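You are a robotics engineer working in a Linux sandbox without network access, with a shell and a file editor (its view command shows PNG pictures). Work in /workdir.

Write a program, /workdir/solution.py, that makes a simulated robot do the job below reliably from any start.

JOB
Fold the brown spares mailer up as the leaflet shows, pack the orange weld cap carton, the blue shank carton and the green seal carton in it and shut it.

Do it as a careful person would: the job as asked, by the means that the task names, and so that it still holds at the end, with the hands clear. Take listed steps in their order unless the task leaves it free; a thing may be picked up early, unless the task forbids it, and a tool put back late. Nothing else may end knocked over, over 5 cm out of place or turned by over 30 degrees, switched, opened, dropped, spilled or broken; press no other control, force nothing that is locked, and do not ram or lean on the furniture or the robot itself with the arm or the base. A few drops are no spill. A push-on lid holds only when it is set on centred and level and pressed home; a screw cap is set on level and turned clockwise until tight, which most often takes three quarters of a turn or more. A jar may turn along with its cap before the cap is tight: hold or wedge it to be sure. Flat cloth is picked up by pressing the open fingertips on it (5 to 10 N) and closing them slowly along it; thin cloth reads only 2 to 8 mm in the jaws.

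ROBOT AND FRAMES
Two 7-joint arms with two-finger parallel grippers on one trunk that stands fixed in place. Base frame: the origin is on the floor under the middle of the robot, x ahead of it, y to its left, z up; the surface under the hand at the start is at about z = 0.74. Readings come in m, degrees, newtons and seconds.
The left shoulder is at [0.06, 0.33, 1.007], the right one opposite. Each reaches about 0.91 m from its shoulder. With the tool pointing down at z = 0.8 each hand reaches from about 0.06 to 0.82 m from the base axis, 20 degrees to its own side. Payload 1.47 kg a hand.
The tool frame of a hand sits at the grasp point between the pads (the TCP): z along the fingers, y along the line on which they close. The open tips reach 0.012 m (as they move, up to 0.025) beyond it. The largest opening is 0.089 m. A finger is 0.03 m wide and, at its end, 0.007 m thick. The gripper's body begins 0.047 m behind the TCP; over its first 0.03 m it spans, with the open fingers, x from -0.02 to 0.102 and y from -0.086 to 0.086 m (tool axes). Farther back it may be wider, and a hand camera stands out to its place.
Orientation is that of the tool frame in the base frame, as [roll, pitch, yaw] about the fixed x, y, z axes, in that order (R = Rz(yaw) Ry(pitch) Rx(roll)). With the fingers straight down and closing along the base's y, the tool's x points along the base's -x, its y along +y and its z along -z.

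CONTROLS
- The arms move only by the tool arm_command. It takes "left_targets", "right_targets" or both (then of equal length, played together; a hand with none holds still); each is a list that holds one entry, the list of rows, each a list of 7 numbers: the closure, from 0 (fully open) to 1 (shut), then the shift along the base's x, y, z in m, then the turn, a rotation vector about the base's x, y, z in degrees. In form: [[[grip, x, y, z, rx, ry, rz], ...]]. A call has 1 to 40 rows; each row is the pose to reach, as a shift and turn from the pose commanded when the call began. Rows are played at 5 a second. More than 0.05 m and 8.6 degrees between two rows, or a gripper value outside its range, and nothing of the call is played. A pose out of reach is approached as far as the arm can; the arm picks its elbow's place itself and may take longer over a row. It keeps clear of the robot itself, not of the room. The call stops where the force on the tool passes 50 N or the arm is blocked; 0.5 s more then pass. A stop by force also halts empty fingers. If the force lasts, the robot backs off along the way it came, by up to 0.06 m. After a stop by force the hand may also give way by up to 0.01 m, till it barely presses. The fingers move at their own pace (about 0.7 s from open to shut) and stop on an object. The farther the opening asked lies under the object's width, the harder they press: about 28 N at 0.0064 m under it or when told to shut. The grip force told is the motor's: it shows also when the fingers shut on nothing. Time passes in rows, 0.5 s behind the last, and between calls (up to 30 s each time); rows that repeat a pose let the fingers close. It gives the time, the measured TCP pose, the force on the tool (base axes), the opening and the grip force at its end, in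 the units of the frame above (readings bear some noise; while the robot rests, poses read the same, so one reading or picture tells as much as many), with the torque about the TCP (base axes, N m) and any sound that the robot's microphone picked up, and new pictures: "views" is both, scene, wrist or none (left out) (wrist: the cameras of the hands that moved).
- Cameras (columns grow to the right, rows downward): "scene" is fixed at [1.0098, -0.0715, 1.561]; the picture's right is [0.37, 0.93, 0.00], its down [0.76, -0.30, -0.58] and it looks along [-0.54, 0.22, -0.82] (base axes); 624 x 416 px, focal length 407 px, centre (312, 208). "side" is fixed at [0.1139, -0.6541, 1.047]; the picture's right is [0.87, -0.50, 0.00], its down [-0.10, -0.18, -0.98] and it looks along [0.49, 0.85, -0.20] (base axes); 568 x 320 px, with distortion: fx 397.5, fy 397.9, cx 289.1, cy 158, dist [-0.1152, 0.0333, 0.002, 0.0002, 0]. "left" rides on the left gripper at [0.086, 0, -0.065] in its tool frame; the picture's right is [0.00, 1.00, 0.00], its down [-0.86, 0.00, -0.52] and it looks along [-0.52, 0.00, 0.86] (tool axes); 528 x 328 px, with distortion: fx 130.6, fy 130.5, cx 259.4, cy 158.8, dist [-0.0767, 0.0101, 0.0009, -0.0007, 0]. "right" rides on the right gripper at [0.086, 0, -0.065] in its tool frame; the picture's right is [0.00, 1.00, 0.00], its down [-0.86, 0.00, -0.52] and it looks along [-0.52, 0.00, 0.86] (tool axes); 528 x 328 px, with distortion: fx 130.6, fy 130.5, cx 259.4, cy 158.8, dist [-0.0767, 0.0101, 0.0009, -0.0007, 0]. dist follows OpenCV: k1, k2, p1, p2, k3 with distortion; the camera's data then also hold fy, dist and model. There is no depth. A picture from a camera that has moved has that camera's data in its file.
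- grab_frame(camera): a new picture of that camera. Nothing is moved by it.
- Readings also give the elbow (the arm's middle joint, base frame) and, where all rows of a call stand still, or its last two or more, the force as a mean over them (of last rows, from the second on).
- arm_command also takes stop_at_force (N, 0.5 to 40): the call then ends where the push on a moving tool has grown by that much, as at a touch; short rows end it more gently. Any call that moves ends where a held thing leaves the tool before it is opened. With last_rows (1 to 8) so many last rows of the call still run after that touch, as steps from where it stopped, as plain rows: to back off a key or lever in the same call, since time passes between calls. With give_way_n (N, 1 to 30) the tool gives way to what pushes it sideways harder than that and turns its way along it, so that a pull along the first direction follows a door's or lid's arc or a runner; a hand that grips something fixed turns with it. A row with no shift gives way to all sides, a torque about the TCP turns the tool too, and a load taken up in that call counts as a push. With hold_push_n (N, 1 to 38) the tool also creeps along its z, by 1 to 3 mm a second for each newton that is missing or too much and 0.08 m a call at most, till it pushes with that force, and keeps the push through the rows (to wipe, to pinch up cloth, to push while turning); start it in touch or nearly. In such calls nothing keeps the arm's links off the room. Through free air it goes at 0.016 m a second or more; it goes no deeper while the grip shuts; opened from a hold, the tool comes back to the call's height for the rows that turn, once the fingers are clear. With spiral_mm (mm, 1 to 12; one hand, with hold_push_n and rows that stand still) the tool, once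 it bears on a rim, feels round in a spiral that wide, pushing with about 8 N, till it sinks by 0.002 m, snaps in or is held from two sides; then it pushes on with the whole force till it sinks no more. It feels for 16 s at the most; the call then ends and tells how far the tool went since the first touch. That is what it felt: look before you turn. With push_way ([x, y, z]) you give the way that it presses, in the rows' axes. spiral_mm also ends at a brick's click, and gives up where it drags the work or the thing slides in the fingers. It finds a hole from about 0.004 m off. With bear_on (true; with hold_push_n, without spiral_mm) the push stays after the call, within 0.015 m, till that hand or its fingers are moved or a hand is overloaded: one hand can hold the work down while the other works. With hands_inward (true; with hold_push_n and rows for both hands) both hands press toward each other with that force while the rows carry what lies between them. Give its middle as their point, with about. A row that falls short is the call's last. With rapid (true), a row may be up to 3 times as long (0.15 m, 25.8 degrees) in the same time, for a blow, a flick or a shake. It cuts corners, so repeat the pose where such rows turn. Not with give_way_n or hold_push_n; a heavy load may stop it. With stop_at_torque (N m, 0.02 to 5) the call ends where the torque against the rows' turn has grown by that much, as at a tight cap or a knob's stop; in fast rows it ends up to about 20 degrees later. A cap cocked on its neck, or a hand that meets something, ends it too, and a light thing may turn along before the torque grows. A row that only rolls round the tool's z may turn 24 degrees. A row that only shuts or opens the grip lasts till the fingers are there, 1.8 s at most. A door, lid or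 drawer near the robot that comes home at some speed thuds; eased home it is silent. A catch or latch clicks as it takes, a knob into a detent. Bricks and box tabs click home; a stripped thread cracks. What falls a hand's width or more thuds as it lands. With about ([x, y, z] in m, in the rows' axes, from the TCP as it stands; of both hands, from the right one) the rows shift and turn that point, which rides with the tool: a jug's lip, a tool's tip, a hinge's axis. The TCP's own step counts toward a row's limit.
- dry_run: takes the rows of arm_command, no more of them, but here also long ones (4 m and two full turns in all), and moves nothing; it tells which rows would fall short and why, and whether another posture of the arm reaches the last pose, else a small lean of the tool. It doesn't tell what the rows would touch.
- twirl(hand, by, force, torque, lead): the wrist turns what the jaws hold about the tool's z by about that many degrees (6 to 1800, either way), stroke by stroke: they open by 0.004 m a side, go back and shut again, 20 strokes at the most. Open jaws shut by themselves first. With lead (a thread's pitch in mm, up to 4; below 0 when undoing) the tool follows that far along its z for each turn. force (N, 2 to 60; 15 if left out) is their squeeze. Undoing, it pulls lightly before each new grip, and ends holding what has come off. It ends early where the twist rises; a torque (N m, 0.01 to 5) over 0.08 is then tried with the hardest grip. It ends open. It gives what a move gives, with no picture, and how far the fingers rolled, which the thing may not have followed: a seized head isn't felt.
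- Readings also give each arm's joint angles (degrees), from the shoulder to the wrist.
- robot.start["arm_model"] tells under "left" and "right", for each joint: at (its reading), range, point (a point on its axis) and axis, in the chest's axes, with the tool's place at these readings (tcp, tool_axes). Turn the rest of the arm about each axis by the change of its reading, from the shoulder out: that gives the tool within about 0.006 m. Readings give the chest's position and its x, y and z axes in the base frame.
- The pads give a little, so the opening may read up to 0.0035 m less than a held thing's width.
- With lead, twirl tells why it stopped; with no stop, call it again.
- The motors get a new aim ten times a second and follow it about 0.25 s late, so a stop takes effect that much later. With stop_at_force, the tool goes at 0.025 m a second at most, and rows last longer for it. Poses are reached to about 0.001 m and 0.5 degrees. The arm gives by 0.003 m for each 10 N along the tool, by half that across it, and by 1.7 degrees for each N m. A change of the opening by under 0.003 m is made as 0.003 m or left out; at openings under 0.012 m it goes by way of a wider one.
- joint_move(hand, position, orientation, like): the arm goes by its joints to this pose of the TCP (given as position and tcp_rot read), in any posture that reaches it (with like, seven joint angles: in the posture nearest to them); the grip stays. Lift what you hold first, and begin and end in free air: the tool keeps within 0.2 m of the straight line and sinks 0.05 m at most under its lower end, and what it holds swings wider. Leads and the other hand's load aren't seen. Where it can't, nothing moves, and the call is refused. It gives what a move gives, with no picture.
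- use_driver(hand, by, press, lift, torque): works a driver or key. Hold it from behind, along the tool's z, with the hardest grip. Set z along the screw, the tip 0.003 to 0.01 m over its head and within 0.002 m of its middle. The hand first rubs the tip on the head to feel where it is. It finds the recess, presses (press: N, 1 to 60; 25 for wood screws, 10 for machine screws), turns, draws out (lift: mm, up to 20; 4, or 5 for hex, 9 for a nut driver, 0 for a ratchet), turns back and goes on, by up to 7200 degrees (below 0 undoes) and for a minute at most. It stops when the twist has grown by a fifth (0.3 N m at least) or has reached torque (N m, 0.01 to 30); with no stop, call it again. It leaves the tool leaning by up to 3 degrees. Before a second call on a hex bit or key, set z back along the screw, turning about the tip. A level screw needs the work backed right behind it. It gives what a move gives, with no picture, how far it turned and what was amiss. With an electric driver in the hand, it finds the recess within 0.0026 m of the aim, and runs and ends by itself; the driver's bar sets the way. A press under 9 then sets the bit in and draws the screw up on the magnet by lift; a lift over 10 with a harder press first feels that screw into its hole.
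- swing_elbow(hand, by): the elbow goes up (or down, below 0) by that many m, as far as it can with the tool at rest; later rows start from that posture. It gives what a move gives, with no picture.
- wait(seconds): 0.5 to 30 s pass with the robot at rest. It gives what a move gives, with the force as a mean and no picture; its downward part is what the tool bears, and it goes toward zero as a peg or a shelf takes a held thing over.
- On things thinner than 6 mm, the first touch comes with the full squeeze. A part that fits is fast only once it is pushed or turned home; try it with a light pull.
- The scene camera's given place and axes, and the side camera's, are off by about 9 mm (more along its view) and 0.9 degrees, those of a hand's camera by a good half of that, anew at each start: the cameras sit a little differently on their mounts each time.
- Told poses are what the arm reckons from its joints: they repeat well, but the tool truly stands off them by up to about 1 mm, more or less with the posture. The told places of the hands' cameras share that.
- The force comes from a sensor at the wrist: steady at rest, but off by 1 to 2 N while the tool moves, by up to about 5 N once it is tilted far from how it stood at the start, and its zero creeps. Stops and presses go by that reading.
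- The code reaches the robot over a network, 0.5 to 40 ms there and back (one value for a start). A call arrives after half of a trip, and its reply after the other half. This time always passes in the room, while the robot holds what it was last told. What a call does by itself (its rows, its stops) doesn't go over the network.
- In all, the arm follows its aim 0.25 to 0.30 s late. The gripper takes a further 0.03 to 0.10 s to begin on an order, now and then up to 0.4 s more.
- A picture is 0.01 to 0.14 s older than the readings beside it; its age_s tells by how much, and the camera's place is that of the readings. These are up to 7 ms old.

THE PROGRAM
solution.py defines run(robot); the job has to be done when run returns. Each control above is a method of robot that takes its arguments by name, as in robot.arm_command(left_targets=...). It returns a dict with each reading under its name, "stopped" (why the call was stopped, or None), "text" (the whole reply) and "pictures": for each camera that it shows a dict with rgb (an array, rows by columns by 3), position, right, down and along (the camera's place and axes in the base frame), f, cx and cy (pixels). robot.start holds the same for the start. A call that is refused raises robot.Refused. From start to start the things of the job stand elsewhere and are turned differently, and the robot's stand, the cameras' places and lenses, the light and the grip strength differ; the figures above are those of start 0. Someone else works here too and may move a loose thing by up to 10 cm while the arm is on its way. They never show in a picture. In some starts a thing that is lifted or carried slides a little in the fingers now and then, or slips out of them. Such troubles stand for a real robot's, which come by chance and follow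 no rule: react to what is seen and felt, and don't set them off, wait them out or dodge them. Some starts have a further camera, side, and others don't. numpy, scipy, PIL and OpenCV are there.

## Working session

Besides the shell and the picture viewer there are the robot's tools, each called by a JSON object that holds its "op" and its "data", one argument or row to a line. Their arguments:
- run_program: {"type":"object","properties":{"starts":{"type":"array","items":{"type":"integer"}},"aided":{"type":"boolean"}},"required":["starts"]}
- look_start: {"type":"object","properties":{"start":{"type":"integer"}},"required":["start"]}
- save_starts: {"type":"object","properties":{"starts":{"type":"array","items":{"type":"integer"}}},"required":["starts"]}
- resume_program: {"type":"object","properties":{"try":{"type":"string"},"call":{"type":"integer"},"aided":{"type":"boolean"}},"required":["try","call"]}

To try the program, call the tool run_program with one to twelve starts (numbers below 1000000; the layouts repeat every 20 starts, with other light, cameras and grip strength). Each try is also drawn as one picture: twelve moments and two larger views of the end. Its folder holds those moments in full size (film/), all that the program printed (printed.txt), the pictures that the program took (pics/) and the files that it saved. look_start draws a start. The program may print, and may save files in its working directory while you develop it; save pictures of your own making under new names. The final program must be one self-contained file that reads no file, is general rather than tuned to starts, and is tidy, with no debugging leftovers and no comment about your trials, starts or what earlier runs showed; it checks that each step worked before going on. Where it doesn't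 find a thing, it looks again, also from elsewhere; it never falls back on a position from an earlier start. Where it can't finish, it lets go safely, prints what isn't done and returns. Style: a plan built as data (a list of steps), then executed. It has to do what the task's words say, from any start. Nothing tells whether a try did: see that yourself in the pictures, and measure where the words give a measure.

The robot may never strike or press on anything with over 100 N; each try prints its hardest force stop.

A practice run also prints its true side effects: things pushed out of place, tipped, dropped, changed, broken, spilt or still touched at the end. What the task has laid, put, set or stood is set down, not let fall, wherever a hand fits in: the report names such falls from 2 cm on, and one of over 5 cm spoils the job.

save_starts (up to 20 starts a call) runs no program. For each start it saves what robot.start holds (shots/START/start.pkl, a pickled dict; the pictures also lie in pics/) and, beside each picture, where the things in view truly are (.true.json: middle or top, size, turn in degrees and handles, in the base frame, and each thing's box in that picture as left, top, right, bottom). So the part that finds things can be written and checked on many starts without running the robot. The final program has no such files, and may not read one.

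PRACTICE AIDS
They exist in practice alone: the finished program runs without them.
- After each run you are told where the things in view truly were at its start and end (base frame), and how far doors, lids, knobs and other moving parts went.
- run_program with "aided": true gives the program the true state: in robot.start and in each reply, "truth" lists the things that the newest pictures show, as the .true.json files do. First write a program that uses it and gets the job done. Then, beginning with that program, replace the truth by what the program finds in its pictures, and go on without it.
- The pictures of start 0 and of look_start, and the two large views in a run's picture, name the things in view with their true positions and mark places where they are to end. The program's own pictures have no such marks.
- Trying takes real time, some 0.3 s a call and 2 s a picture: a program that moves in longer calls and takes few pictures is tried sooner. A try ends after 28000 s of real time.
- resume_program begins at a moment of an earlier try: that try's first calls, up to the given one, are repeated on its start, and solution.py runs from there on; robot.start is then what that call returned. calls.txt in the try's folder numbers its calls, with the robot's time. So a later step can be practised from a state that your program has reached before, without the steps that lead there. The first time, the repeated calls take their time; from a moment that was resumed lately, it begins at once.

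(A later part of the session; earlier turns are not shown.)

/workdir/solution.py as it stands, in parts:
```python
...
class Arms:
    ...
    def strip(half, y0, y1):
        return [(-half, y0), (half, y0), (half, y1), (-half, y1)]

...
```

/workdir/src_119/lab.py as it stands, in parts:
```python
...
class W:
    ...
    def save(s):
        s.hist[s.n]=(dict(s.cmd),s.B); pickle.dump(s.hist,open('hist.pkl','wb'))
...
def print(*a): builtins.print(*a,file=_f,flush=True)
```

{"op": "run_program", "data": {
  "starts": [80,82,84,90,101,188]
}}

```text
start 80: the program ran to its end; ended at 893 s after 409 calls; force stops 0; side effects: none; picture: runs/120_start80/film.png
truly, at the start (base frame, m): brown spares mailer middle [0.462, 0.14, 0.741], turned -65.0 degrees; orange weld cap carton middle [0.619, 0.367, 0.753], turned -116.0 degrees; brown spares mailer inside top [0.466, 0.142, 0.743], turned -65.0 degrees; blue shank carton middle [0.59, -0.204, 0.753], turned 149.0 degrees; green seal carton middle [0.472, 0.367, 0.75], turned -35.0 degrees; brown spares mailer right front ear middle [0.439, 0.004, 0.741], turned to -0.0 degrees (shut 90.0, open 0.0); brown spares mailer right inner wall middle [0.536, -0.02, 0.741], turned to 0.0 degrees (shut 90.0, open 0.0); brown spares mailer right wall top middle [0.524, 0.006, 0.741], turned to 0.0 degrees (shut 90.0, open 0.0); brown spares mailer right outer wall middle [0.512, 0.032, 0.741], turned to -0.0 degrees (shut 90.0, open 0.0); brown spares mailer right back ear middle [0.581, 0.07, 0.741], turned to 0.0 degrees (shut 90.0, open 0.0); brown spares mailer front wall middle [0.39, 0.107, 0.741], turned to 0.0 degrees (shut 90.0, open 0.0); brown spares mailer left inner wall middle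 [0.389, 0.3, 0.741], turned to 0.0 degrees (shut 90.0, open 0.0); brown spares mailer left wall top middle [0.401, 0.274, 0.741], turned to 0.0 degrees (shut 90.0, open 0.0); brown spares mailer left outer wall middle [0.413, 0.248, 0.741], turned to -0.0 degrees (shut 90.0, open 0.0); brown spares mailer back wall middle [0.535, 0.173, 0.741], turned to -0.0 degrees (shut 90.0, open 0.0); brown spares mailer left front ear middle [0.344, 0.211, 0.741], turned to -0.0 degrees (shut 90.0, open 0.0)
truly, at the end (base frame, m): brown spares mailer middle [0.444, 0.019, 0.741], turned -90.0 degrees; orange weld cap carton middle [0.469, 0.056, 0.756], turned -90.0 degrees; brown spares mailer inside top [0.448, 0.019, 0.743], turned -90.0 degrees; blue shank carton middle [0.429, 0.004, 0.756], turned 90.0 degrees; green seal carton middle [0.468, -0.016, 0.753], turned -90.0 degrees; brown spares mailer left wall top middle [0.444, 0.109, 0.792], turned to 91.4 degrees (shut 90.0, open 0.0); brown spares mailer left front ear middle [0.413, 0.109, 0.766], turned to 89.4 degrees (shut 90.0, open 0.0); brown spares mailer left outer wall middle [0.444, 0.113, 0.767], turned to 89.4 degrees (shut 90.0, open 0.0); brown spares mailer left lid wing middle [0.444, 0.102, 0.772], turned to 88.7 degrees (shut 90.0, open 0.0); brown spares mailer left inner wall middle [0.444, 0.105, 0.767], turned to 87.8 degrees (shut 90.0, open 0.0); brown spares mailer right wall top middle [0.445, -0.071, 0.792], turned to 92.6 degrees (shut 90.0, open 0.0); brown spares mailer left back ear middle [0.474, 0.109, 0.765], turned to 89.5 degrees (shut 90.0, open 0.0); brown spares mailer right outer wall middle [0.445, -0.074, 0.767], turned to 89.5 degrees (shut 90.0, open 0.0); brown spares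 mailer right front ear middle [0.414, -0.071, 0.766], turned to 89.4 degrees (shut 90.0, open 0.0); brown spares mailer right lid wing middle [0.445, -0.063, 0.772], turned to 88.7 degrees (shut 90.0, open 0.0); brown spares mailer right inner wall middle [0.445, -0.067, 0.767], turned to 86.6 degrees (shut 90.0, open 0.0)
truly, parts that move: brown spares mailer right front ear turns from 90 (shut) to 0 (open) degrees: -0 at the start, -32.1 to 147.9 on the way, 89.4 at the end; brown spares mailer right inner wall turns from 90 (shut) to 0 (open) degrees: 0 at the start, 0 to 106.5 on the way, 86.6 at the end; brown spares mailer right wall top turns from 90 (shut) to 0 (open) degrees: 0 at the start, -0.1 to 99.2 on the way, 92.6 at the end; brown spares mailer right outer wall turns from 90 (shut) to 0 (open) degrees: -0 at the start, -0 to 90.6 on the way, 89.5 at the end; brown spares mailer right back ear turns from 90 (shut) to 0 (open) degrees: 0 at the start, -24.3 to 143.1 on the way, 89.5 at the end; brown spares mailer front wall turns from 90 (shut) to 0 (open) degrees: 0 at the start, 0 to 147.8 on the way, 89 at the end; brown spares mailer left inner wall turns from 90 (shut) to 0 (open) degrees: 0 at the start, 0 to 109.8 on the way, 87.8 at the end; brown spares mailer left wall top turns from 90 (shut) to 0 (open) degrees: 0 at the start, -0.1 to 94 on the way, 91.4 at the end
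The mailer is folded, packed and shut.

start 82: the program ran to its end; ended at 833 s after 373 calls; force stops 0; side effects: none; picture: runs/120_start82/film.png
truly, at the start (base frame, m): brown spares mailer middle [0.447, -0.069, 0.741], turned 12.0 degrees; orange weld cap carton middle [0.437, 0.29, 0.753], turned 15.0 degrees; brown spares mailer inside top [0.446, -0.065, 0.743], turned 12.0 degrees; blue shank carton middle [0.358, -0.292, 0.753], turned -35.0 degrees; green seal carton middle [0.378, 0.389, 0.75], turned -87.0 degrees; brown spares mailer right front ear middle [0.574, -0.122, 0.741], turned to -0.0 degrees (shut 90.0, open 0.0); brown spares mailer front wall middle [0.463, -0.146, 0.741], turned to 0.0 degrees (shut 90.0, open 0.0); brown spares mailer tuck flap middle [0.4, 0.158, 0.741], turned to -0.0 degrees (shut 90.0, open 0.0); brown spares mailer lid middle [0.415, 0.085, 0.741], turned to -0.0 degrees (shut 90.0, open 0.0); brown spares mailer right outer wall middle [0.563, -0.044, 0.741], turned to -0.0 degrees (shut 90.0, open 0.0); brown spares mailer right lid wing middle [0.513, 0.107, 0.741], turned to 0.0 degrees (shut 90.0, open 0.0); brown spares mailer right wall top middle [0.592, -0.038, 0.741], turned to 0.0 degrees (shut 90.0, open 0.0); brown spares mailer right inner wall middle [0.619, -0.033, 0.741], turned to 0.0 degrees (shut 90.0, open 0.0); brown spares mailer left lid wing middle [0.316, 0.066, 0.741], turned to 0.0 degrees (shut 90.0, open 0.0); brown spares mailer left front ear middle [0.352, -0.168, 0.741], turned to -0.0 degrees (shut 90.0, open 0.0); brown spares mailer back wall middle [0.431, 0.009, 0.741], turned to -0.0 degrees (shut 90.0, open 0.0)
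truly, at the end (base frame, m): brown spares mailer middle [0.399, 0.025, 0.741], turned -89.0 degrees; orange weld cap carton middle [0.427, 0.062, 0.756], turned 90.0 degrees; brown spares mailer inside top [0.403, 0.025, 0.743], turned -89.0 degrees; blue shank carton middle [0.382, 0.01, 0.756], turned -89.0 degrees; green seal carton middle [0.423, -0.009, 0.753], turned 91.0 degrees; brown spares mailer left wall top middle [0.399, 0.116, 0.792], turned to 91.5 degrees (shut 90.0, open 0.0); brown spares mailer left outer wall middle [0.398, 0.119, 0.767], turned to 89.4 degrees (shut 90.0, open 0.0); brown spares mailer left lid wing middle [0.398, 0.108, 0.772], turned to 88.7 degrees (shut 90.0, open 0.0); brown spares mailer left inner wall middle [0.399, 0.112, 0.767], turned to 87.7 degrees (shut 90.0, open 0.0); brown spares mailer left front ear middle [0.368, 0.115, 0.766], turned to 89.4 degrees (shut 90.0, open 0.0); brown spares mailer left back ear middle [0.428, 0.116, 0.765], turned to 89.5 degrees (shut 90.0, open 0.0); brown spares mailer right wall top middle [0.4, -0.065, 0.792], turned to 92.6 degrees (shut 90.0, open 0.0); brown spares mailer right outer wall middle [0.4, -0.068, 0.767], turned to 89.5 degrees (shut 90.0, open 0.0); brown spares mailer right lid wing middle [0.4, -0.057, 0.772], turned to 88.7 degrees (shut 90.0, open 0.0); brown spares mailer right front ear middle [0.369, -0.065, 0.766], turned to 89.5 degrees (shut 90.0, open 0.0); brown spares mailer right inner wall middle [0.4, -0.061, 0.767], turned to 86.6 degrees (shut 90.0, open 0.0)
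truly, parts that move: brown spares mailer right front ear turns from 90 (shut) to 0 (open) degrees: -0 at the start, -47.2 to 146.2 on the way, 89.5 at the end; brown spares mailer front wall turns from 90 (shut) to 0 (open) degrees: 0 at the start, 0 to 151.6 on the way, 89 at the end; brown spares mailer tuck flap turns from 90 (shut) to 0 (open) degrees: -0 at the start, -0 to 136.1 on the way, 88.5 at the end; brown spares mailer lid turns from 90 (shut) to 0 (open) degrees: -0 at the start, -2.6 to 91.1 on the way, 91 at the end; brown spares mailer right outer wall turns from 90 (shut) to 0 (open) degrees: -0 at the start, -0.2 to 90.6 on the way, 89.5 at the end; brown spares mailer right lid wing turns from 90 (shut) to 0 (open) degrees: 0 at the start, 0 to 147.8 on the way, 88.7 at the end; brown spares mailer right wall top turns from 90 (shut) to 0 (open) degrees: 0 at the start, -0.1 to 99.1 on the way, 92.6 at the end; brown spares mailer right inner wall turns from 90 (shut) to 0 (open) degrees: 0 at the start, 0 to 109.7 on the way, 86.6 at the end
The mailer is folded, packed and shut.

start 84: the program ran to its end; ended at 848 s after 385 calls; force stops 0; side effects: none; picture: runs/120_start84/film.png
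truly, at the start (base frame, m): brown spares mailer middle [0.456, 0.075, 0.741], turned 136.0 degrees; orange weld cap carton middle [0.544, 0.428, 0.753], turned 152.0 degrees; brown spares mailer inside top [0.453, 0.072, 0.743], turned 136.0 degrees; blue shank carton middle [0.385, -0.25, 0.753], turned -87.0 degrees; green seal carton middle [0.381, 0.364, 0.75], turned 30.0 degrees; brown spares mailer right front ear middle [0.43, 0.21, 0.741], turned to -0.0 degrees (shut 90.0, open 0.0); brown spares mailer left back ear middle [0.483, -0.06, 0.741], turned to 0.0 degrees (shut 90.0, open 0.0); brown spares mailer back wall middle [0.401, 0.018, 0.741], turned to -0.0 degrees (shut 90.0, open 0.0); brown spares mailer left lid wing middle [0.417, -0.109, 0.741], turned to 0.0 degrees (shut 90.0, open 0.0); brown spares mailer left outer wall middle [0.541, -0.008, 0.741], turned to -0.0 degrees (shut 90.0, open 0.0); brown spares mailer left wall top middle [0.562, -0.028, 0.741], turned to 0.0 degrees (shut 90.0, open 0.0); brown spares mailer lid middle [0.346, -0.037, 0.741], turned to -0.0 degrees (shut 90.0, open 0.0); brown spares mailer left inner wall middle [0.582, -0.048, 0.741], turned to 0.0 degrees (shut 90.0, open 0.0); brown spares mailer front wall middle [0.512, 0.132, 0.741], turned to 0.0 degrees (shut 90.0, open 0.0); brown spares mailer left front ear middle [0.592, 0.052, 0.741], turned to -0.0 degrees (shut 90.0, open 0.0); brown spares mailer right inner wall middle [0.33, 0.198, 0.741], turned to 0.0 degrees (shut 90.0, open 0.0)
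truly, at the end (base frame, m): brown spares mailer middle [0.406, 0.02, 0.741], turned -91.0 degrees; orange weld cap carton middle [0.431, 0.055, 0.756], turned -92.0 degrees; brown spares mailer inside top [0.41, 0.019, 0.743], turned -91.0 degrees; blue shank carton middle [0.391, 0.003, 0.756], turned 89.0 degrees; green seal carton middle [0.43, -0.016, 0.753], turned -91.0 degrees; brown spares mailer left wall top middle [0.407, 0.11, 0.792], turned to 91.5 degrees (shut 90.0, open 0.0); brown spares mailer left outer wall middle [0.407, 0.113, 0.767], turned to 89.4 degrees (shut 90.0, open 0.0); brown spares mailer left lid wing middle [0.406, 0.102, 0.772], turned to 88.7 degrees (shut 90.0, open 0.0); brown spares mailer left front ear middle [0.376, 0.11, 0.766], turned to 89.5 degrees (shut 90.0, open 0.0); brown spares mailer left inner wall middle [0.407, 0.106, 0.767], turned to 87.7 degrees (shut 90.0, open 0.0); brown spares mailer right wall top middle [0.405, -0.071, 0.792], turned to 92.6 degrees (shut 90.0, open 0.0); brown spares mailer left back ear middle [0.437, 0.109, 0.765], turned to 89.5 degrees (shut 90.0, open 0.0); brown spares mailer right outer wall middle [0.405, -0.074, 0.767], turned to 89.5 degrees (shut 90.0, open 0.0); brown spares mailer right lid wing middle [0.405, -0.063, 0.772], turned to 88.7 degrees (shut 90.0, open 0.0); brown spares mailer right front ear middle [0.374, -0.07, 0.766], turned to 89.5 degrees (shut 90.0, open 0.0); brown spares mailer right inner wall middle [0.405, -0.067, 0.767], turned to 86.6 degrees (shut 90.0, open 0.0)
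truly, parts that move: brown spares mailer right front ear turns from 90 (shut) to 0 (open) degrees: -0 at the start, -33.5 to 145.4 on the way, 89.5 at the end; brown spares mailer left back ear turns from 90 (shut) to 0 (open) degrees: 0 at the start, -26.6 to 141 on the way, 89.5 at the end; brown spares mailer back wall turns from 90 (shut) to 0 (open) degrees: -0 at the start, -0 to 147.6 on the way, 91.4 at the end; brown spares mailer left lid wing turns from 90 (shut) to 0 (open) degrees: 0 at the start, -0.1 to 146.9 on the way, 88.7 at the end; brown spares mailer left outer wall turns from 90 (shut) to 0 (open) degrees: -0 at the start, -0 to 90.6 on the way, 89.4 at the end; brown spares mailer left wall top turns from 90 (shut) to 0 (open) degrees: 0 at the start, -0.2 to 97 on the way, 91.5 at the end; brown spares mailer lid turns from 90 (shut) to 0 (open) degrees: -0 at the start, -2.7 to 91.1 on the way, 91 at the end; brown spares mailer left inner wall turns from 90 (shut) to 0 (open) degrees: 0 at the start, 0 to 109.6 on the way, 87.7 at the end
The mailer is folded, packed and shut.

start 90: the program ran to its end; ended at 936 s after 440 calls; force stops 0; side effects: none; picture: runs/120_start90/film.png
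truly, at the start (base frame, m): brown spares mailer middle [0.536, 0.072, 0.741], turned 70.0 degrees; orange weld cap carton middle [0.563, 0.33, 0.753], turned -34.0 degrees; brown spares mailer inside top [0.533, 0.074, 0.743], turned 70.0 degrees; blue shank carton middle [0.567, -0.293, 0.753], turned 85.0 degrees; green seal carton middle [0.642, 0.358, 0.75], turned -104.0 degrees; brown spares mailer right lid wing middle [0.423, 0.222, 0.741], turned to 0.0 degrees (shut 90.0, open 0.0); brown spares mailer right back ear middle [0.503, 0.206, 0.741], turned to 0.0 degrees (shut 90.0, open 0.0); brown spares mailer right inner wall middle [0.598, 0.237, 0.741], turned to 0.0 degrees (shut 90.0, open 0.0); brown spares mailer left back ear middle [0.423, -0.006, 0.741], turned to 0.0 degrees (shut 90.0, open 0.0); brown spares mailer tuck flap middle [0.319, 0.154, 0.741], turned to -0.0 degrees (shut 90.0, open 0.0); brown spares mailer right wall top middle [0.588, 0.211, 0.741], turned to 0.0 degrees (shut 90.0, open 0.0); brown spares mailer lid middle [0.389, 0.127, 0.741], turned to -0.0 degrees (shut 90.0, open 0.0); brown spares mailer left inner wall middle [0.475, -0.093, 0.741], turned to 0.0 degrees (shut 90.0, open 0.0); brown spares mailer left wall top middle [0.485, -0.066, 0.741], turned to 0.0 degrees (shut 90.0, open 0.0); brown spares mailer right outer wall middle [0.578, 0.184, 0.741], turned to -0.0 degrees (shut 90.0, open 0.0); brown spares mailer left lid wing middle [0.353, 0.034, 0.741], turned to 0.0 degrees (shut 90.0, open 0.0)
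truly, at the end (base frame, m): brown spares mailer middle [0.441, 0.024, 0.741], turned -92.0 degrees; orange weld cap carton middle [0.466, 0.061, 0.756], turned -93.0 degrees; brown spares mailer inside top [0.445, 0.024, 0.743], turned -92.0 degrees; blue shank carton middle [0.424, 0.009, 0.756], turned 88.0 degrees; green seal carton middle [0.465, -0.011, 0.753], turned -92.0 degrees; brown spares mailer left wall top middle [0.444, 0.114, 0.792], turned to 91.5 degrees (shut 90.0, open 0.0); brown spares mailer left front ear middle [0.413, 0.115, 0.766], turned to 89.4 degrees (shut 90.0, open 0.0); brown spares mailer left outer wall middle [0.444, 0.118, 0.767], turned to 89.4 degrees (shut 90.0, open 0.0); brown spares mailer left lid wing middle [0.443, 0.107, 0.772], turned to 88.7 degrees (shut 90.0, open 0.0); brown spares mailer left inner wall middle [0.443, 0.111, 0.767], turned to 87.7 degrees (shut 90.0, open 0.0); brown spares mailer left back ear middle [0.473, 0.113, 0.765], turned to 89.5 degrees (shut 90.0, open 0.0); brown spares mailer right wall top middle [0.438, -0.066, 0.792], turned to 92.6 degrees (shut 90.0, open 0.0); brown spares mailer right outer wall middle [0.438, -0.069, 0.767], turned to 89.5 degrees (shut 90.0, open 0.0); brown spares mailer right front ear middle [0.407, -0.065, 0.766], turned to 89.4 degrees (shut 90.0, open 0.0); brown spares mailer right lid wing middle [0.438, -0.058, 0.772], turned to 88.7 degrees (shut 90.0, open 0.0); brown spares mailer right inner wall middle [0.438, -0.062, 0.767], turned to 86.6 degrees (shut 90.0, open 0.0)
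truly, parts that move: brown spares mailer right lid wing turns from 90 (shut) to 0 (open) degrees: 0 at the start, 0 to 152.1 on the way, 88.7 at the end; brown spares mailer right back ear turns from 90 (shut) to 0 (open) degrees: 0 at the start, -23.5 to 141.3 on the way, 89.5 at the end; brown spares mailer right inner wall turns from 90 (shut) to 0 (open) degrees: 0 at the start, 0 to 109.2 on the way, 86.6 at the end; brown spares mailer left back ear turns from 90 (shut) to 0 (open) degrees: 0 at the start, -23.5 to 140.7 on the way, 89.5 at the end; brown spares mailer tuck flap turns from 90 (shut) to 0 (open) degrees: -0 at the start, -0 to 136.7 on the way, 88.5 at the end; brown spares mailer right wall top turns from 90 (shut) to 0 (open) degrees: 0 at the start, -0.1 to 99 on the way, 92.6 at the end; brown spares mailer lid turns from 90 (shut) to 0 (open) degrees: -0 at the start, -2.5 to 91.1 on the way, 91 at the end; brown spares mailer left inner wall turns from 90 (shut) to 0 (open) degrees: 0 at the start, 0 to 109.1 on the way, 87.7 at the end
Trouble: the orange carton slipped out of the hand
Trouble: the green carton slipped out of the hand
The mailer is folded, packed and shut.

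start 101: the program ran to its end; ended at 883 s after 401 calls; force stops 0; side effects: none; picture: runs/120_start101/film.png
truly, at the start (base frame, m): brown spares mailer middle [0.683, 0.064, 0.741], turned 57.0 degrees; orange weld cap carton middle [0.723, 0.292, 0.753], turned -73.0 degrees; brown spares mailer inside top [0.679, 0.066, 0.743], turned 57.0 degrees; blue shank carton middle [0.488, -0.12, 0.753], turned 30.0 degrees; green seal carton middle [0.585, 0.33, 0.75], turned 127.0 degrees; brown spares mailer tuck flap middle [0.488, 0.189, 0.741], turned to -0.0 degrees (shut 90.0, open 0.0); brown spares mailer right lid wing middle [0.603, 0.234, 0.741], turned to 0.0 degrees (shut 90.0, open 0.0); brown spares mailer lid middle [0.55, 0.149, 0.741], turned to -0.0 degrees (shut 90.0, open 0.0); brown spares mailer left lid wing middle [0.495, 0.065, 0.741], turned to 0.0 degrees (shut 90.0, open 0.0); brown spares mailer right back ear middle [0.678, 0.201, 0.741], turned to 0.0 degrees (shut 90.0, open 0.0); brown spares mailer back wall middle [0.616, 0.107, 0.741], turned to -0.0 degrees (shut 90.0, open 0.0); brown spares mailer left back ear middle [0.556, 0.01, 0.741], turned to 0.0 degrees (shut 90.0, open 0.0); brown spares mailer left inner wall middle [0.588, -0.085, 0.741], turned to 0.0 degrees (shut 90.0, open 0.0); brown spares mailer left wall top middle [0.603, -0.061, 0.741], turned to 0.0 degrees (shut 90.0, open 0.0); brown spares mailer right outer wall middle [0.747, 0.164, 0.741], turned to -0.0 degrees (shut 90.0, open 0.0); brown spares mailer left outer wall middle [0.619, -0.037, 0.741], turned to -0.0 degrees (shut 90.0, open 0.0)
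truly, at the end (base frame, m): brown spares mailer middle [0.49, 0.024, 0.741], turned -91.0 degrees; orange weld cap carton middle [0.519, 0.06, 0.756], turned 88.0 degrees; brown spares mailer inside top [0.494, 0.024, 0.743], turned -91.0 degrees; blue shank carton middle [0.477, 0.009, 0.756], turned -92.0 degrees; green seal carton middle [0.515, -0.011, 0.753], turned 88.0 degrees; brown spares mailer left wall top middle [0.492, 0.115, 0.792], turned to 91.1 degrees (shut 90.0, open 0.0); brown spares mailer left front ear middle [0.461, 0.115, 0.766], turned to 89.4 degrees (shut 90.0, open 0.0); brown spares mailer left outer wall middle [0.492, 0.118, 0.767], turned to 89.4 degrees (shut 90.0, open 0.0); brown spares mailer left lid wing middle [0.492, 0.107, 0.772], turned to 88.7 degrees (shut 90.0, open 0.0); brown spares mailer left inner wall middle [0.492, 0.111, 0.767], turned to 88.1 degrees (shut 90.0, open 0.0); brown spares mailer right wall top middle [0.488, -0.066, 0.792], turned to 92.6 degrees (shut 90.0, open 0.0); brown spares mailer left back ear middle [0.522, 0.114, 0.765], turned to 89.5 degrees (shut 90.0, open 0.0); brown spares mailer right front ear middle [0.458, -0.065, 0.766], turned to 89.4 degrees (shut 90.0, open 0.0); brown spares mailer right outer wall middle [0.488, -0.069, 0.767], turned to 89.4 degrees (shut 90.0, open 0.0); brown spares mailer right lid wing middle [0.489, -0.058, 0.772], turned to 88.7 degrees (shut 90.0, open 0.0); brown spares mailer right inner wall middle [0.489, -0.062, 0.767], turned to 86.6 degrees (shut 90.0, open 0.0)
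truly, parts that move: brown spares mailer tuck flap turns from 90 (shut) to 0 (open) degrees: -0 at the start, -0 to 132.9 on the way, 88.5 at the end; brown spares mailer right lid wing turns from 90 (shut) to 0 (open) degrees: 0 at the start, 0 to 148.9 on the way, 88.7 at the end; brown spares mailer lid turns from 90 (shut) to 0 (open) degrees: -0 at the start, -2.4 to 91.1 on the way, 91 at the end; brown spares mailer left lid wing turns from 90 (shut) to 0 (open) degrees: 0 at the start, -0.3 to 148.9 on the way, 88.7 at the end; brown spares mailer right back ear turns from 90 (shut) to 0 (open) degrees: 0 at the start, -22 to 141.5 on the way, 89.5 at the end; brown spares mailer back wall turns from 90 (shut) to 0 (open) degrees: -0 at the start, -0 to 146 on the way, 91.4 at the end; brown spares mailer left back ear turns from 90 (shut) to 0 (open) degrees: 0 at the start, -22 to 141.3 on the way, 89.5 at the end; brown spares mailer left inner wall turns from 90 (shut) to 0 (open) degrees: 0 at the start, 0 to 109.9 on the way, 88.1 at the end
The mailer is folded, packed and shut.

start 188: the program ran to its end; ended at 832 s after 374 calls; force stops 0; side effects: none; picture: runs/120_start188/film.png
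truly, at the start (base frame, m): brown spares mailer middle [0.339, 0.031, 0.741], turned -106.0 degrees; orange weld cap carton middle [0.26, 0.4, 0.753], turned 61.0 degrees; brown spares mailer inside top [0.343, 0.03, 0.743], turned -106.0 degrees; blue shank carton middle [0.33, -0.254, 0.753], turned 153.0 degrees; green seal carton middle [0.405, 0.382, 0.75], turned 154.0 degrees; red hose coupler middle [0.38, 0.61, 0.748], turned 0.0 degrees; blue hose coupler middle [0.31, 0.61, 0.748], turned 0.0 degrees; brown spares mailer back wall middle [0.415, 0.009, 0.741], turned to -0.0 degrees (shut 90.0, open 0.0); brown spares mailer right back ear middle [0.382, -0.1, 0.741], turned to 0.0 degrees (shut 90.0, open 0.0); red hose coupler middle [0.415, 0.69, 0.748], turned 0.0 degrees; brown spares mailer lid middle [0.49, -0.013, 0.741], turned to -0.0 degrees (shut 90.0, open 0.0); brown spares mailer right outer wall middle [0.306, -0.083, 0.741], turned to -0.0 degrees (shut 90.0, open 0.0); brown spares mailer left inner wall middle [0.388, 0.2, 0.741], turned to 0.0 degrees (shut 90.0, open 0.0); brown spares mailer right lid wing middle [0.463, -0.11, 0.741], turned to 0.0 degrees (shut 90.0, open 0.0); brown spares mailer right wall top middle [0.297, -0.111, 0.741], turned to 0.0 degrees (shut 90.0, open 0.0); red hose coupler middle [0.345, 0.69, 0.748], turned 0.0 degrees
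truly, at the end (base frame, m): brown spares mailer middle [0.399, 0.022, 0.741], turned -91.0 degrees; orange weld cap carton middle [0.424, 0.058, 0.756], turned -92.0 degrees; brown spares mailer inside top [0.403, 0.022, 0.743], turned -91.0 degrees; blue shank carton middle [0.381, 0.006, 0.756], turned 89.0 degrees; green seal carton middle [0.421, -0.012, 0.753], turned -91.0 degrees; brown spares mailer left wall top middle [0.401, 0.112, 0.793], turned to 88.1 degrees (shut 90.0, open 0.0); brown spares mailer left outer wall middle [0.401, 0.115, 0.767], turned to 89.4 degrees (shut 90.0, open 0.0); brown spares mailer left lid wing middle [0.4, 0.104, 0.772], turned to 88.7 degrees (shut 90.0, open 0.0); brown spares mailer left inner wall middle [0.4, 0.108, 0.768], turned to 91.1 degrees (shut 90.0, open 0.0); brown spares mailer left front ear middle [0.37, 0.113, 0.766], turned to 89.4 degrees (shut 90.0, open 0.0); brown spares mailer left back ear middle [0.431, 0.111, 0.765], turned to 89.5 degrees (shut 90.0, open 0.0); brown spares mailer right wall top middle [0.397, -0.068, 0.792], turned to 92.6 degrees (shut 90.0, open 0.0); brown spares mailer right outer wall middle [0.397, -0.072, 0.767], turned to 89.5 degrees (shut 90.0, open 0.0); brown spares mailer right lid wing middle [0.397, -0.061, 0.772], turned to 88.7 degrees (shut 90.0, open 0.0); brown spares mailer right back ear middle [0.427, -0.069, 0.765], turned to 89.5 degrees (shut 90.0, open 0.0); brown spares mailer right inner wall middle [0.397, -0.065, 0.767], turned to 86.6 degrees (shut 90.0, open 0.0)
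truly, parts that move: brown spares mailer back wall turns from 90 (shut) to 0 (open) degrees: -0 at the start, -0 to 148.4 on the way, 91.4 at the end; brown spares mailer right back ear turns from 90 (shut) to 0 (open) degrees: 0 at the start, -28.1 to 139.7 on the way, 89.5 at the end; brown spares mailer lid turns from 90 (shut) to 0 (open) degrees: -0 at the start, -2.7 to 91.1 on the way, 91 at the end; brown spares mailer right outer wall turns from 90 (shut) to 0 (open) degrees: -0 at the start, -0 to 90.6 on the way, 89.5 at the end; brown spares mailer left inner wall turns from 90 (shut) to 0 (open) degrees: 0 at the start, 0 to 110.1 on the way, 91.1 at the end; brown spares mailer right lid wing turns from 90 (shut) to 0 (open) degrees: 0 at the start, 0 to 148 on the way, 88.7 at the end; brown spares mailer right wall top turns from 90 (shut) to 0 (open) degrees: 0 at the start, -0.1 to 99 on the way, 92.6 at the end; brown spares mailer left wall top turns from 90 (shut) to 0 (open) degrees: 0 at the start, -0.2 to 90.4 on the way, 88.1 at the end
The mailer is folded, packed and shut.
```

```bash
cd /workdir && cmp solution.py sol_119.py && echo same; ls runs | tail -14; for s in 80 82 84 90 101 188; do echo "== $s"; cat runs/120_start$s/printed.txt; done; ls runs/120_start90 runs/120_start90/film
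```

```text
same
118_start74
118_start81
119_start76
119_start77
119_start78
119_start79
119_start85
119_start94
120_start101
120_start188
120_start80
120_start82
120_start84
120_start90
== 80
The mailer is folded, packed and shut.
== 82
The mailer is folded, packed and shut.
== 84
The mailer is folded, packed and shut.
== 90
Trouble: the orange carton slipped out of the hand
Trouble: the green carton slipped out of the hand
The mailer is folded, packed and shut.
== 101
The mailer is folded, packed and shut.
== 188
The mailer is folded, packed and shut.
runs/120_start90:
calls.txt
film
film.png
pics
printed.txt
solution.py

runs/120_start90/film:
00_0s.png
01_41s.png
02_69s.png
03_108s.png
04_170s.png
05_214s.png
06_309s.png
07_384s.png
08_538s.png
09_743s.png
10_828s.png
11_936s.png
```

View /workdir/runs/120_start90/film.png

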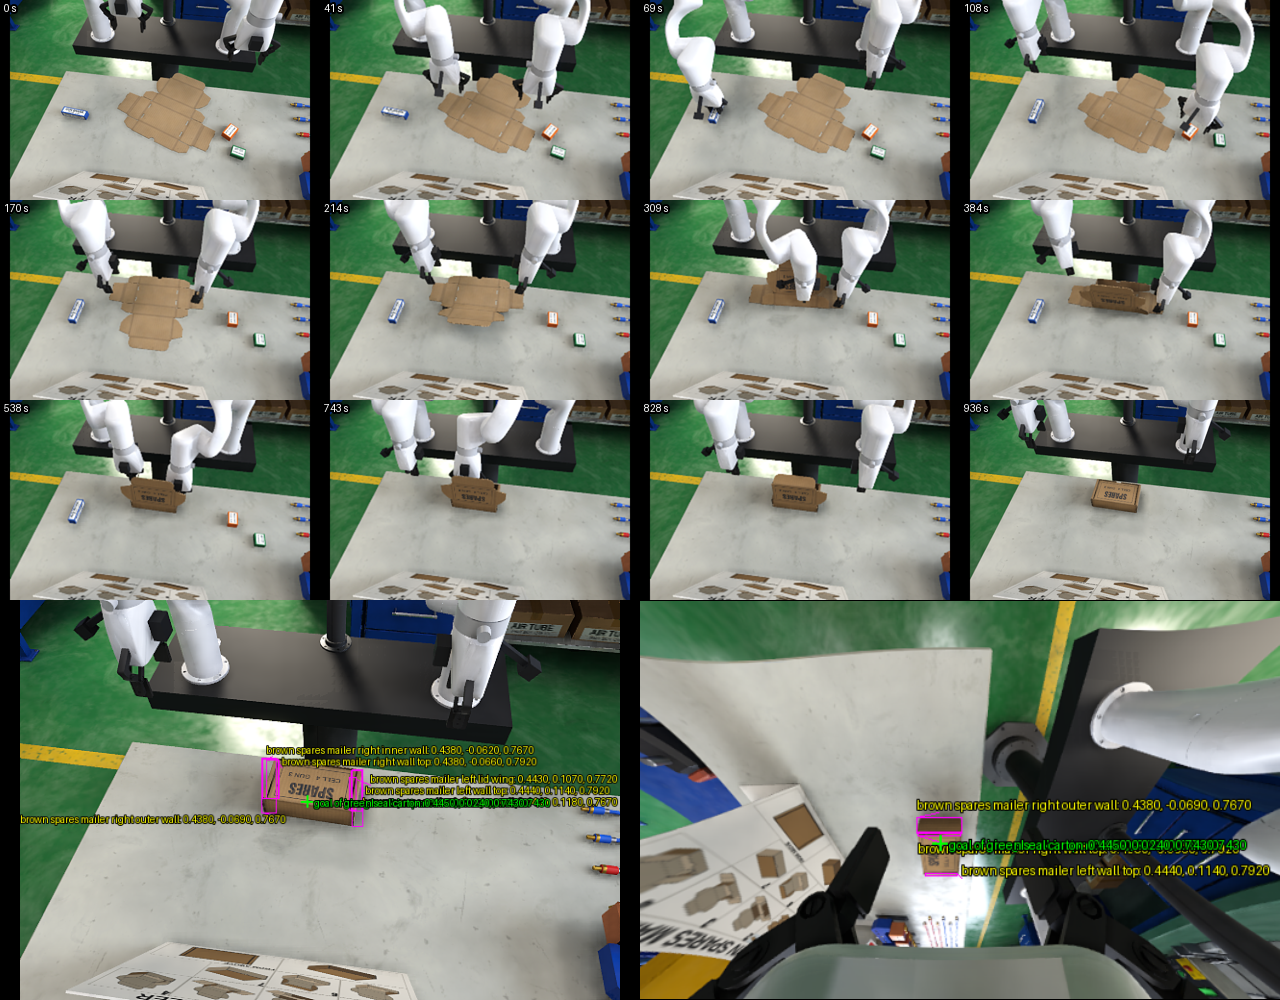

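```bash
cd /workdir && python3 - <<'E'
from PIL import Image, ImageDraw
import glob
ds=[f'runs/119_start{s}' for s in (94,76,77,78,79,85)]+[f'runs/120_start{s}' for s in (80,82,84,90,101,188)]
W,H=416,277
M=Image.new('RGB',(W*4,H*3))
for i,d in enumerate(ds):
    f=sorted(glob.glob(d+'/film/*.png'))[-1]
    im=Image.open(f).convert('RGB')
    print(d,im.size, open(d+'/printed.txt').read().strip().replace('\n',' | '))
    im=im.resize((W,H),Image.LANCZOS)
    ImageDraw.Draw(im).text((4,4),d[5:],fill=(255,255,0))
    M.paste(im,((i%4)*W,(i//4)*H))
M.save('v/ends.png')
E
grep -n -i -E "stop|thud|left the|leaves|slip" runs/120_start90/calls.txt | head -30; sed -n 1,5p runs/120_start90/calls.txt; grep -n "slipped" -B25 -A12 solution.py | sed -n 1,170p
```

```text
runs/119_start94 (640, 400) The mailer is folded, packed and shut.
runs/119_start76 (640, 400) The mailer is folded, packed and shut.
runs/119_start77 (640, 400) The mailer is folded, packed and shut.
runs/119_start78 (640, 400) The mailer is folded, packed and shut.
runs/119_start79 (640, 400) The mailer is folded, packed and shut.
runs/119_start85 (640, 400) The mailer is folded, packed and shut.
runs/120_start80 (640, 400) The mailer is folded, packed and shut.
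runs/120_start82 (640, 400) The mailer is folded, packed and shut.
runs/120_start84 (640, 400) The mailer is folded, packed and shut.
runs/120_start90 (640, 400) Trouble: the orange carton slipped out of the hand | Trouble: the green carton slipped out of the hand | The mailer is folded, packed and shut.
runs/120_start101 (640, 400) The mailer is folded, packed and shut.
runs/120_start188 (640, 400) The mailer is folded, packed and shut.
1 5.8 s joint_move
2 11.2 s joint_move
3 14.6 s arm_command
4 14.6 s grab_frame
5 14.7 s grab_frame
1159-        self.arms.move({hand: [drawn_back(grip, 52 if by_box else 26, wide)]}, speed=80)
1160-        if self.arms.move({hand: [shifted(grip, width=wide)]}, feel=5):
1161-            self.blocked.append(grip)
1162-            raise Trouble(f'a finger met something at the {name} carton')
1163-        self.arms.move({hand: [shifted(grip, width=tight)]}, hold=3)
1164-        self.carrier = hand
1165-        self.carry(name, hand, [drawn_back(grip, 38, tight)])
1166-        return shifted(grip, width=tight)
1167-
1168-    def lay_flat(self, name, hand):
1169-        """Tips over a carton that stands on its end under the hand, away from the table's edge."""
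1170-        frame, size = self.cartons[name]
1171-        away = turned([0, 1], wrap(frame[2], 180))
1172-        start, end = (pose(*frame[:2] + d * away, size[2] - 10, self.arms.aim[hand][3]) for d in (-40, size[2] / 3))
1173-        self.arms.move({hand: [shifted(start, z=60)]}, hold=3)
1174-        self.arms.move({hand: [start, end]}, feel=5)
1175-        self.arms.move({hand: [shifted(self.arms.aim[hand], z=70, width=OPEN)]})
1176-        self.look_under(hand, name)
1177-
1178-    def carry(self, name, hand, path):
1179-        self.arms.move({hand: path}, speed=120)
1180-        if self.arms.reply[hand + '_grip_force'] < 2:
1181-            self.carrier = None
1182-            self.let_go()
1183-            self.look_under(hand, name)
1184:            raise Trouble(f'the {name} carton slipped out of the hand')
1185-
1186-    def put(self, name, hand, place, yaw):
1187-        """Lowers the carton till it touches and lets go, unless it meets something on the way. Tells whether it did."""
1188-        self.carry(name, hand, [shifted(place, z=30)])
1189-        self.arms.move({hand: [shifted(place, z=-1.5)]}, speed=20, feel=3)
1190-        if self.arms.aim[hand][2] > place[2] + 14:
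1191-            return False
1192-        self.carrier = None
1193-        self.cartons[name] = np.array([*place[:2], yaw]), self.cartons[name][1]
1194-        free = shifted(self.arms.aim[hand], z=1.5, width=place[6] + 12)
1195-        self.arms.move({hand: [shifted(free, width=place[6]), free]}, hold=2)
1196-        self.arms.move({hand: [shifted(free, z=70)]}, speed=80)
```

View /workdir/v/ends.png

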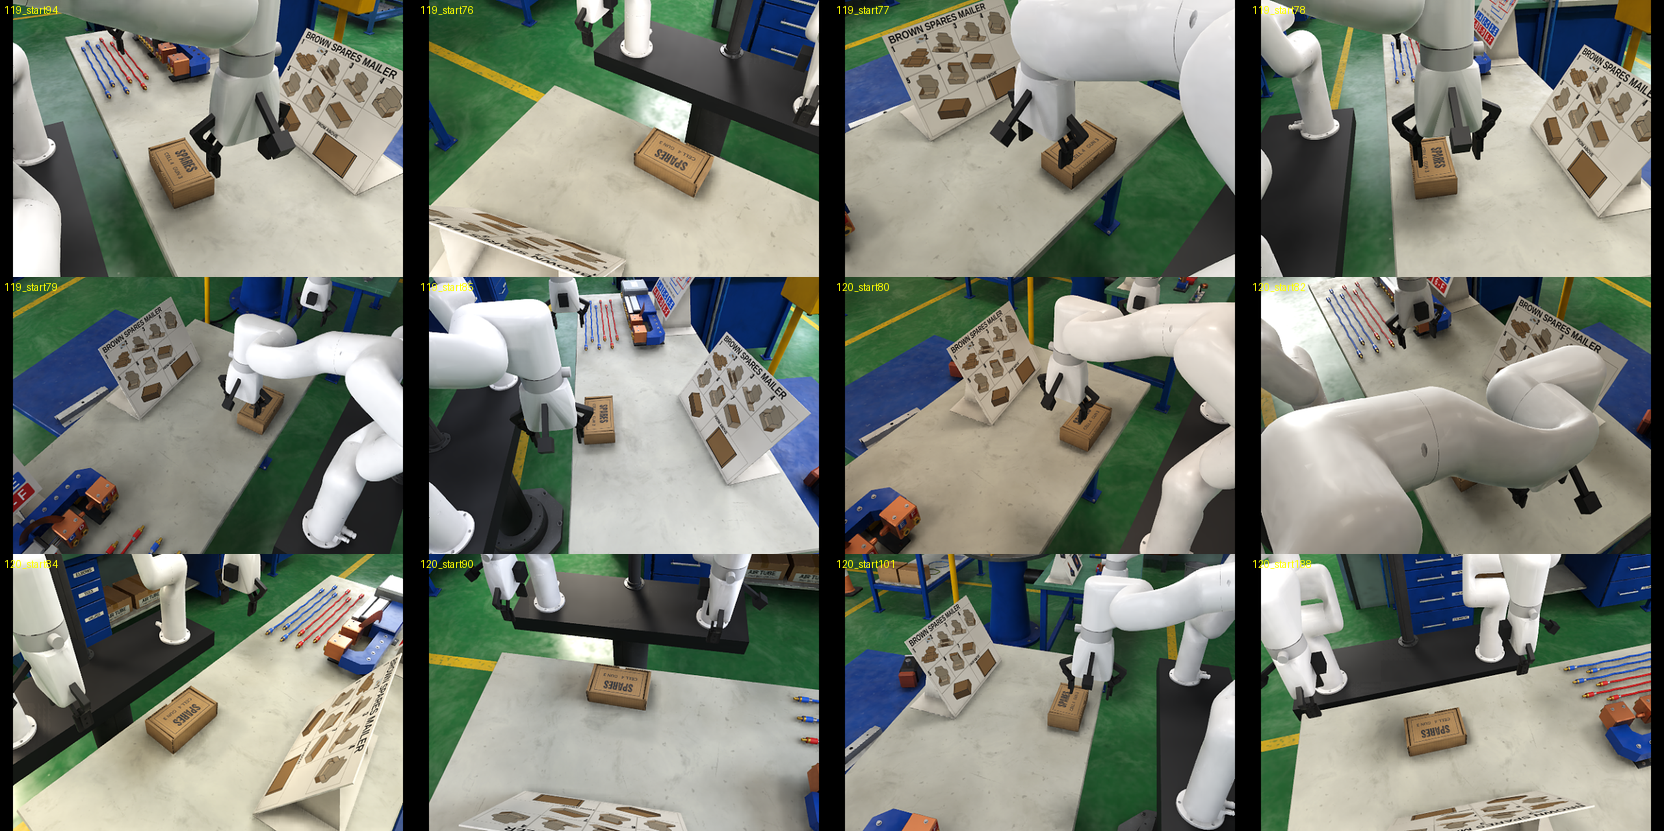

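```bash
cd /workdir && python3 -m py_compile solution.py && echo compiles; grep -n -E "^(import|from) " solution.py; echo "-- file access / truth:"; grep -n -E "open\(|imwrite|imread|\.save|pickle|truth|json|os\." solution.py; echo "-- prints:"; grep -n "print(" solution.py; echo "-- trial words:"; grep -n -i -E "#.*(trial|start [0-9]|run [0-9]|debug|todo|earlier)" solution.py; python3 -m pyflakes solution.py 2>&1 | head; sed -n 1,22p solution.py; tail -75 solution.py; cmp solution.py runs/120_start90/solution.py && echo "same as the tried file"
```

```text
compiles
7:import re
8:from collections import namedtuple
9:from contextlib import suppress
10:from itertools import product
12:import cv2
13:import numpy as np
14:from scipy.optimize import least_squares
15:from scipy.spatial.transform import Rotation
-- file access / truth:
-- prints:
914:def footprint(frame, size):
1077:        return np.vstack([footprint(*carton) for other, carton in self.cartons.items() if other != name])
1087:        points = footprint(frame, size)
1211:            points = footprint(spot, size)
1338:            print(f'Trouble: {trouble}')
1398:            print('Not done: ' + '; '.join(left.what for left in PLAN[done:]) + '.')
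1400:    print('The mailer is folded, packed and shut.')
-- trial words:
python3.13: No module named pyflakes
"""Folds the spares mailer as its leaflet shows, packs the three cartons in it and shuts it.

PLAN, at the end of the file, lists the steps. With each go the creases that it has to leave folded,
as their expected, least and greatest angles. The hands' cameras find the things and check each step
against a model of the blank.
"""
import re
from collections import namedtuple
from contextlib import suppress
from itertools import product

import cv2
import numpy as np
from scipy.optimize import least_squares
from scipy.spatial.transform import Rotation

HANDS = ('left', 'right')
OPEN = 88.8
TABLE_TOP = 740.
SHOULDER = np.array([330, 60])
TO_BASE = np.array([[0., 1, 0], [-1, 0, 0], [0, 0, 1]])

                self.arms.move({self.carrier: [shifted(p, z=5 - p[2])]}, feel=3)
            eased = {h: [shifted(p, width=min(OPEN, p[6] + 12 * (p[6] > 2)))] for h, p in self.arms.aim.items()}
            self.arms.move(eased, hold=2)
        self.carrier = None
        with suppress(Trouble, self.robot.Refused):
            self.arms.move({h: [drawn_back(p, 70 * (p[2] < 200))] for h, p in self.arms.aim.items()}, speed=60)

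    def attempt(self, action, *args):
        """Runs an action and tells whether it came to its end; if not, lets go."""
        try:
            action(*args)
        except (Trouble, self.robot.Refused, ValueError, cv2.error) as trouble:
            print(f'Trouble: {trouble}')
            self.let_go()
            return False
        return True

    def review(self, step):
        """Measures what a step has left behind, and pushes the box back if it is askew or near the edge."""
        self.look({crease: aim for crease, (aim, _, _) in step.creases.items()})
        if self.sight.folded and (abs(self.sight.box[2]) > 12 or self.sight.box[1] < self.edge + BASE_Y + 15):
            self.square_up()
            self.look()

    def carry_out(self, step):
        """Does a step and checks it, again if need be. Tells whether it worked.

        A fold that cannot be seen well counts only if the box has not drifted away from the finger."""
        for failures in range(step.tries):
            slack, before = min(3 * failures, 6), self.sight.box
            worked = self.attempt(step.action, self, *step.args)
            if step.creases is not None and not any(self.attempt(self.review, step) for _ in range(3)):
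                return False
            if step.creases:
                stayed = np.hypot(*(self.sight.box - before)[:2]) < step.drift + 3 * slack
                worked = stayed and all(low - slack <= self.sight.angles[crease] <= high + slack
                                        for crease, (_, low, high) in step.creases.items())
            if worked:
                return True
        return False


Step = namedtuple('Step', 'what action args creases tries drift', defaults=((), None, 4, np.inf))
SIDES = {'right': 1, 'left': -1}

PLAN = [
    Step('find the blank and the table', Job.survey),
    Step('calibrate the cameras and find the cartons', Job.calibrate),
    Step('crease the back wall', Job.at_edge, (Job.crease_back,), {'back': (40, 25, 110)}),
    Step('crease the front wall', Job.at_edge, (Job.crease_front,), {'front': (45, 30, 110)}),
    Step('stand the front wall up', Job.stand_front, (), {'front': (85, 70, 105)}),
    Step('stand the back wall up', Job.stand_back, (), {'back': (85, 70, 105)}),
    Step('push the box away from the edge', Job.square_up, (), {}),
    *[Step(f'fold the {word} ears in', Job.fold_ears, (side,),
           {('front ear', side): (85, 60, 130), ('back ear', side): (85, 60, 130)}, drift=13)
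      for word, side in SIDES.items()],
    *[Step(f'roll the {word} side wall over its ears', Job.roll_side, (side,),
           {('outer', side): (90, 80, 135), ('top', side): (92, 0, 180), ('inner', side): (87, 0, 180)})
      for word, side in reversed(SIDES.items())],
    *[Step(f'pack the {name} carton', Job.pack, (name,), {}, tries=10) for name in SLOTS],
    Step('fold the tuck flap', Job.fold_tuck, (), {'tuck': (80, 70, 100)}),
    *[Step(f'fold the {word} wing', Job.fold_wing, (side,), {('wing', side): (90, 82, 104)})
      for word, side in SIDES.items()],
    Step('shut the lid', Job.shut, (), {'lid': (90, 85, 130)}),
    Step('take the hands away', Job.either_side, (0, 400, 260, 270)),
]


def run(robot):
    job = Job(robot)
    for done, step in enumerate(PLAN):
        if not job.carry_out(step):
            print('Not done: ' + '; '.join(left.what for left in PLAN[done:]) + '.')
            return
    print('The mailer is folded, packed and shut.')
same as the tried file
```

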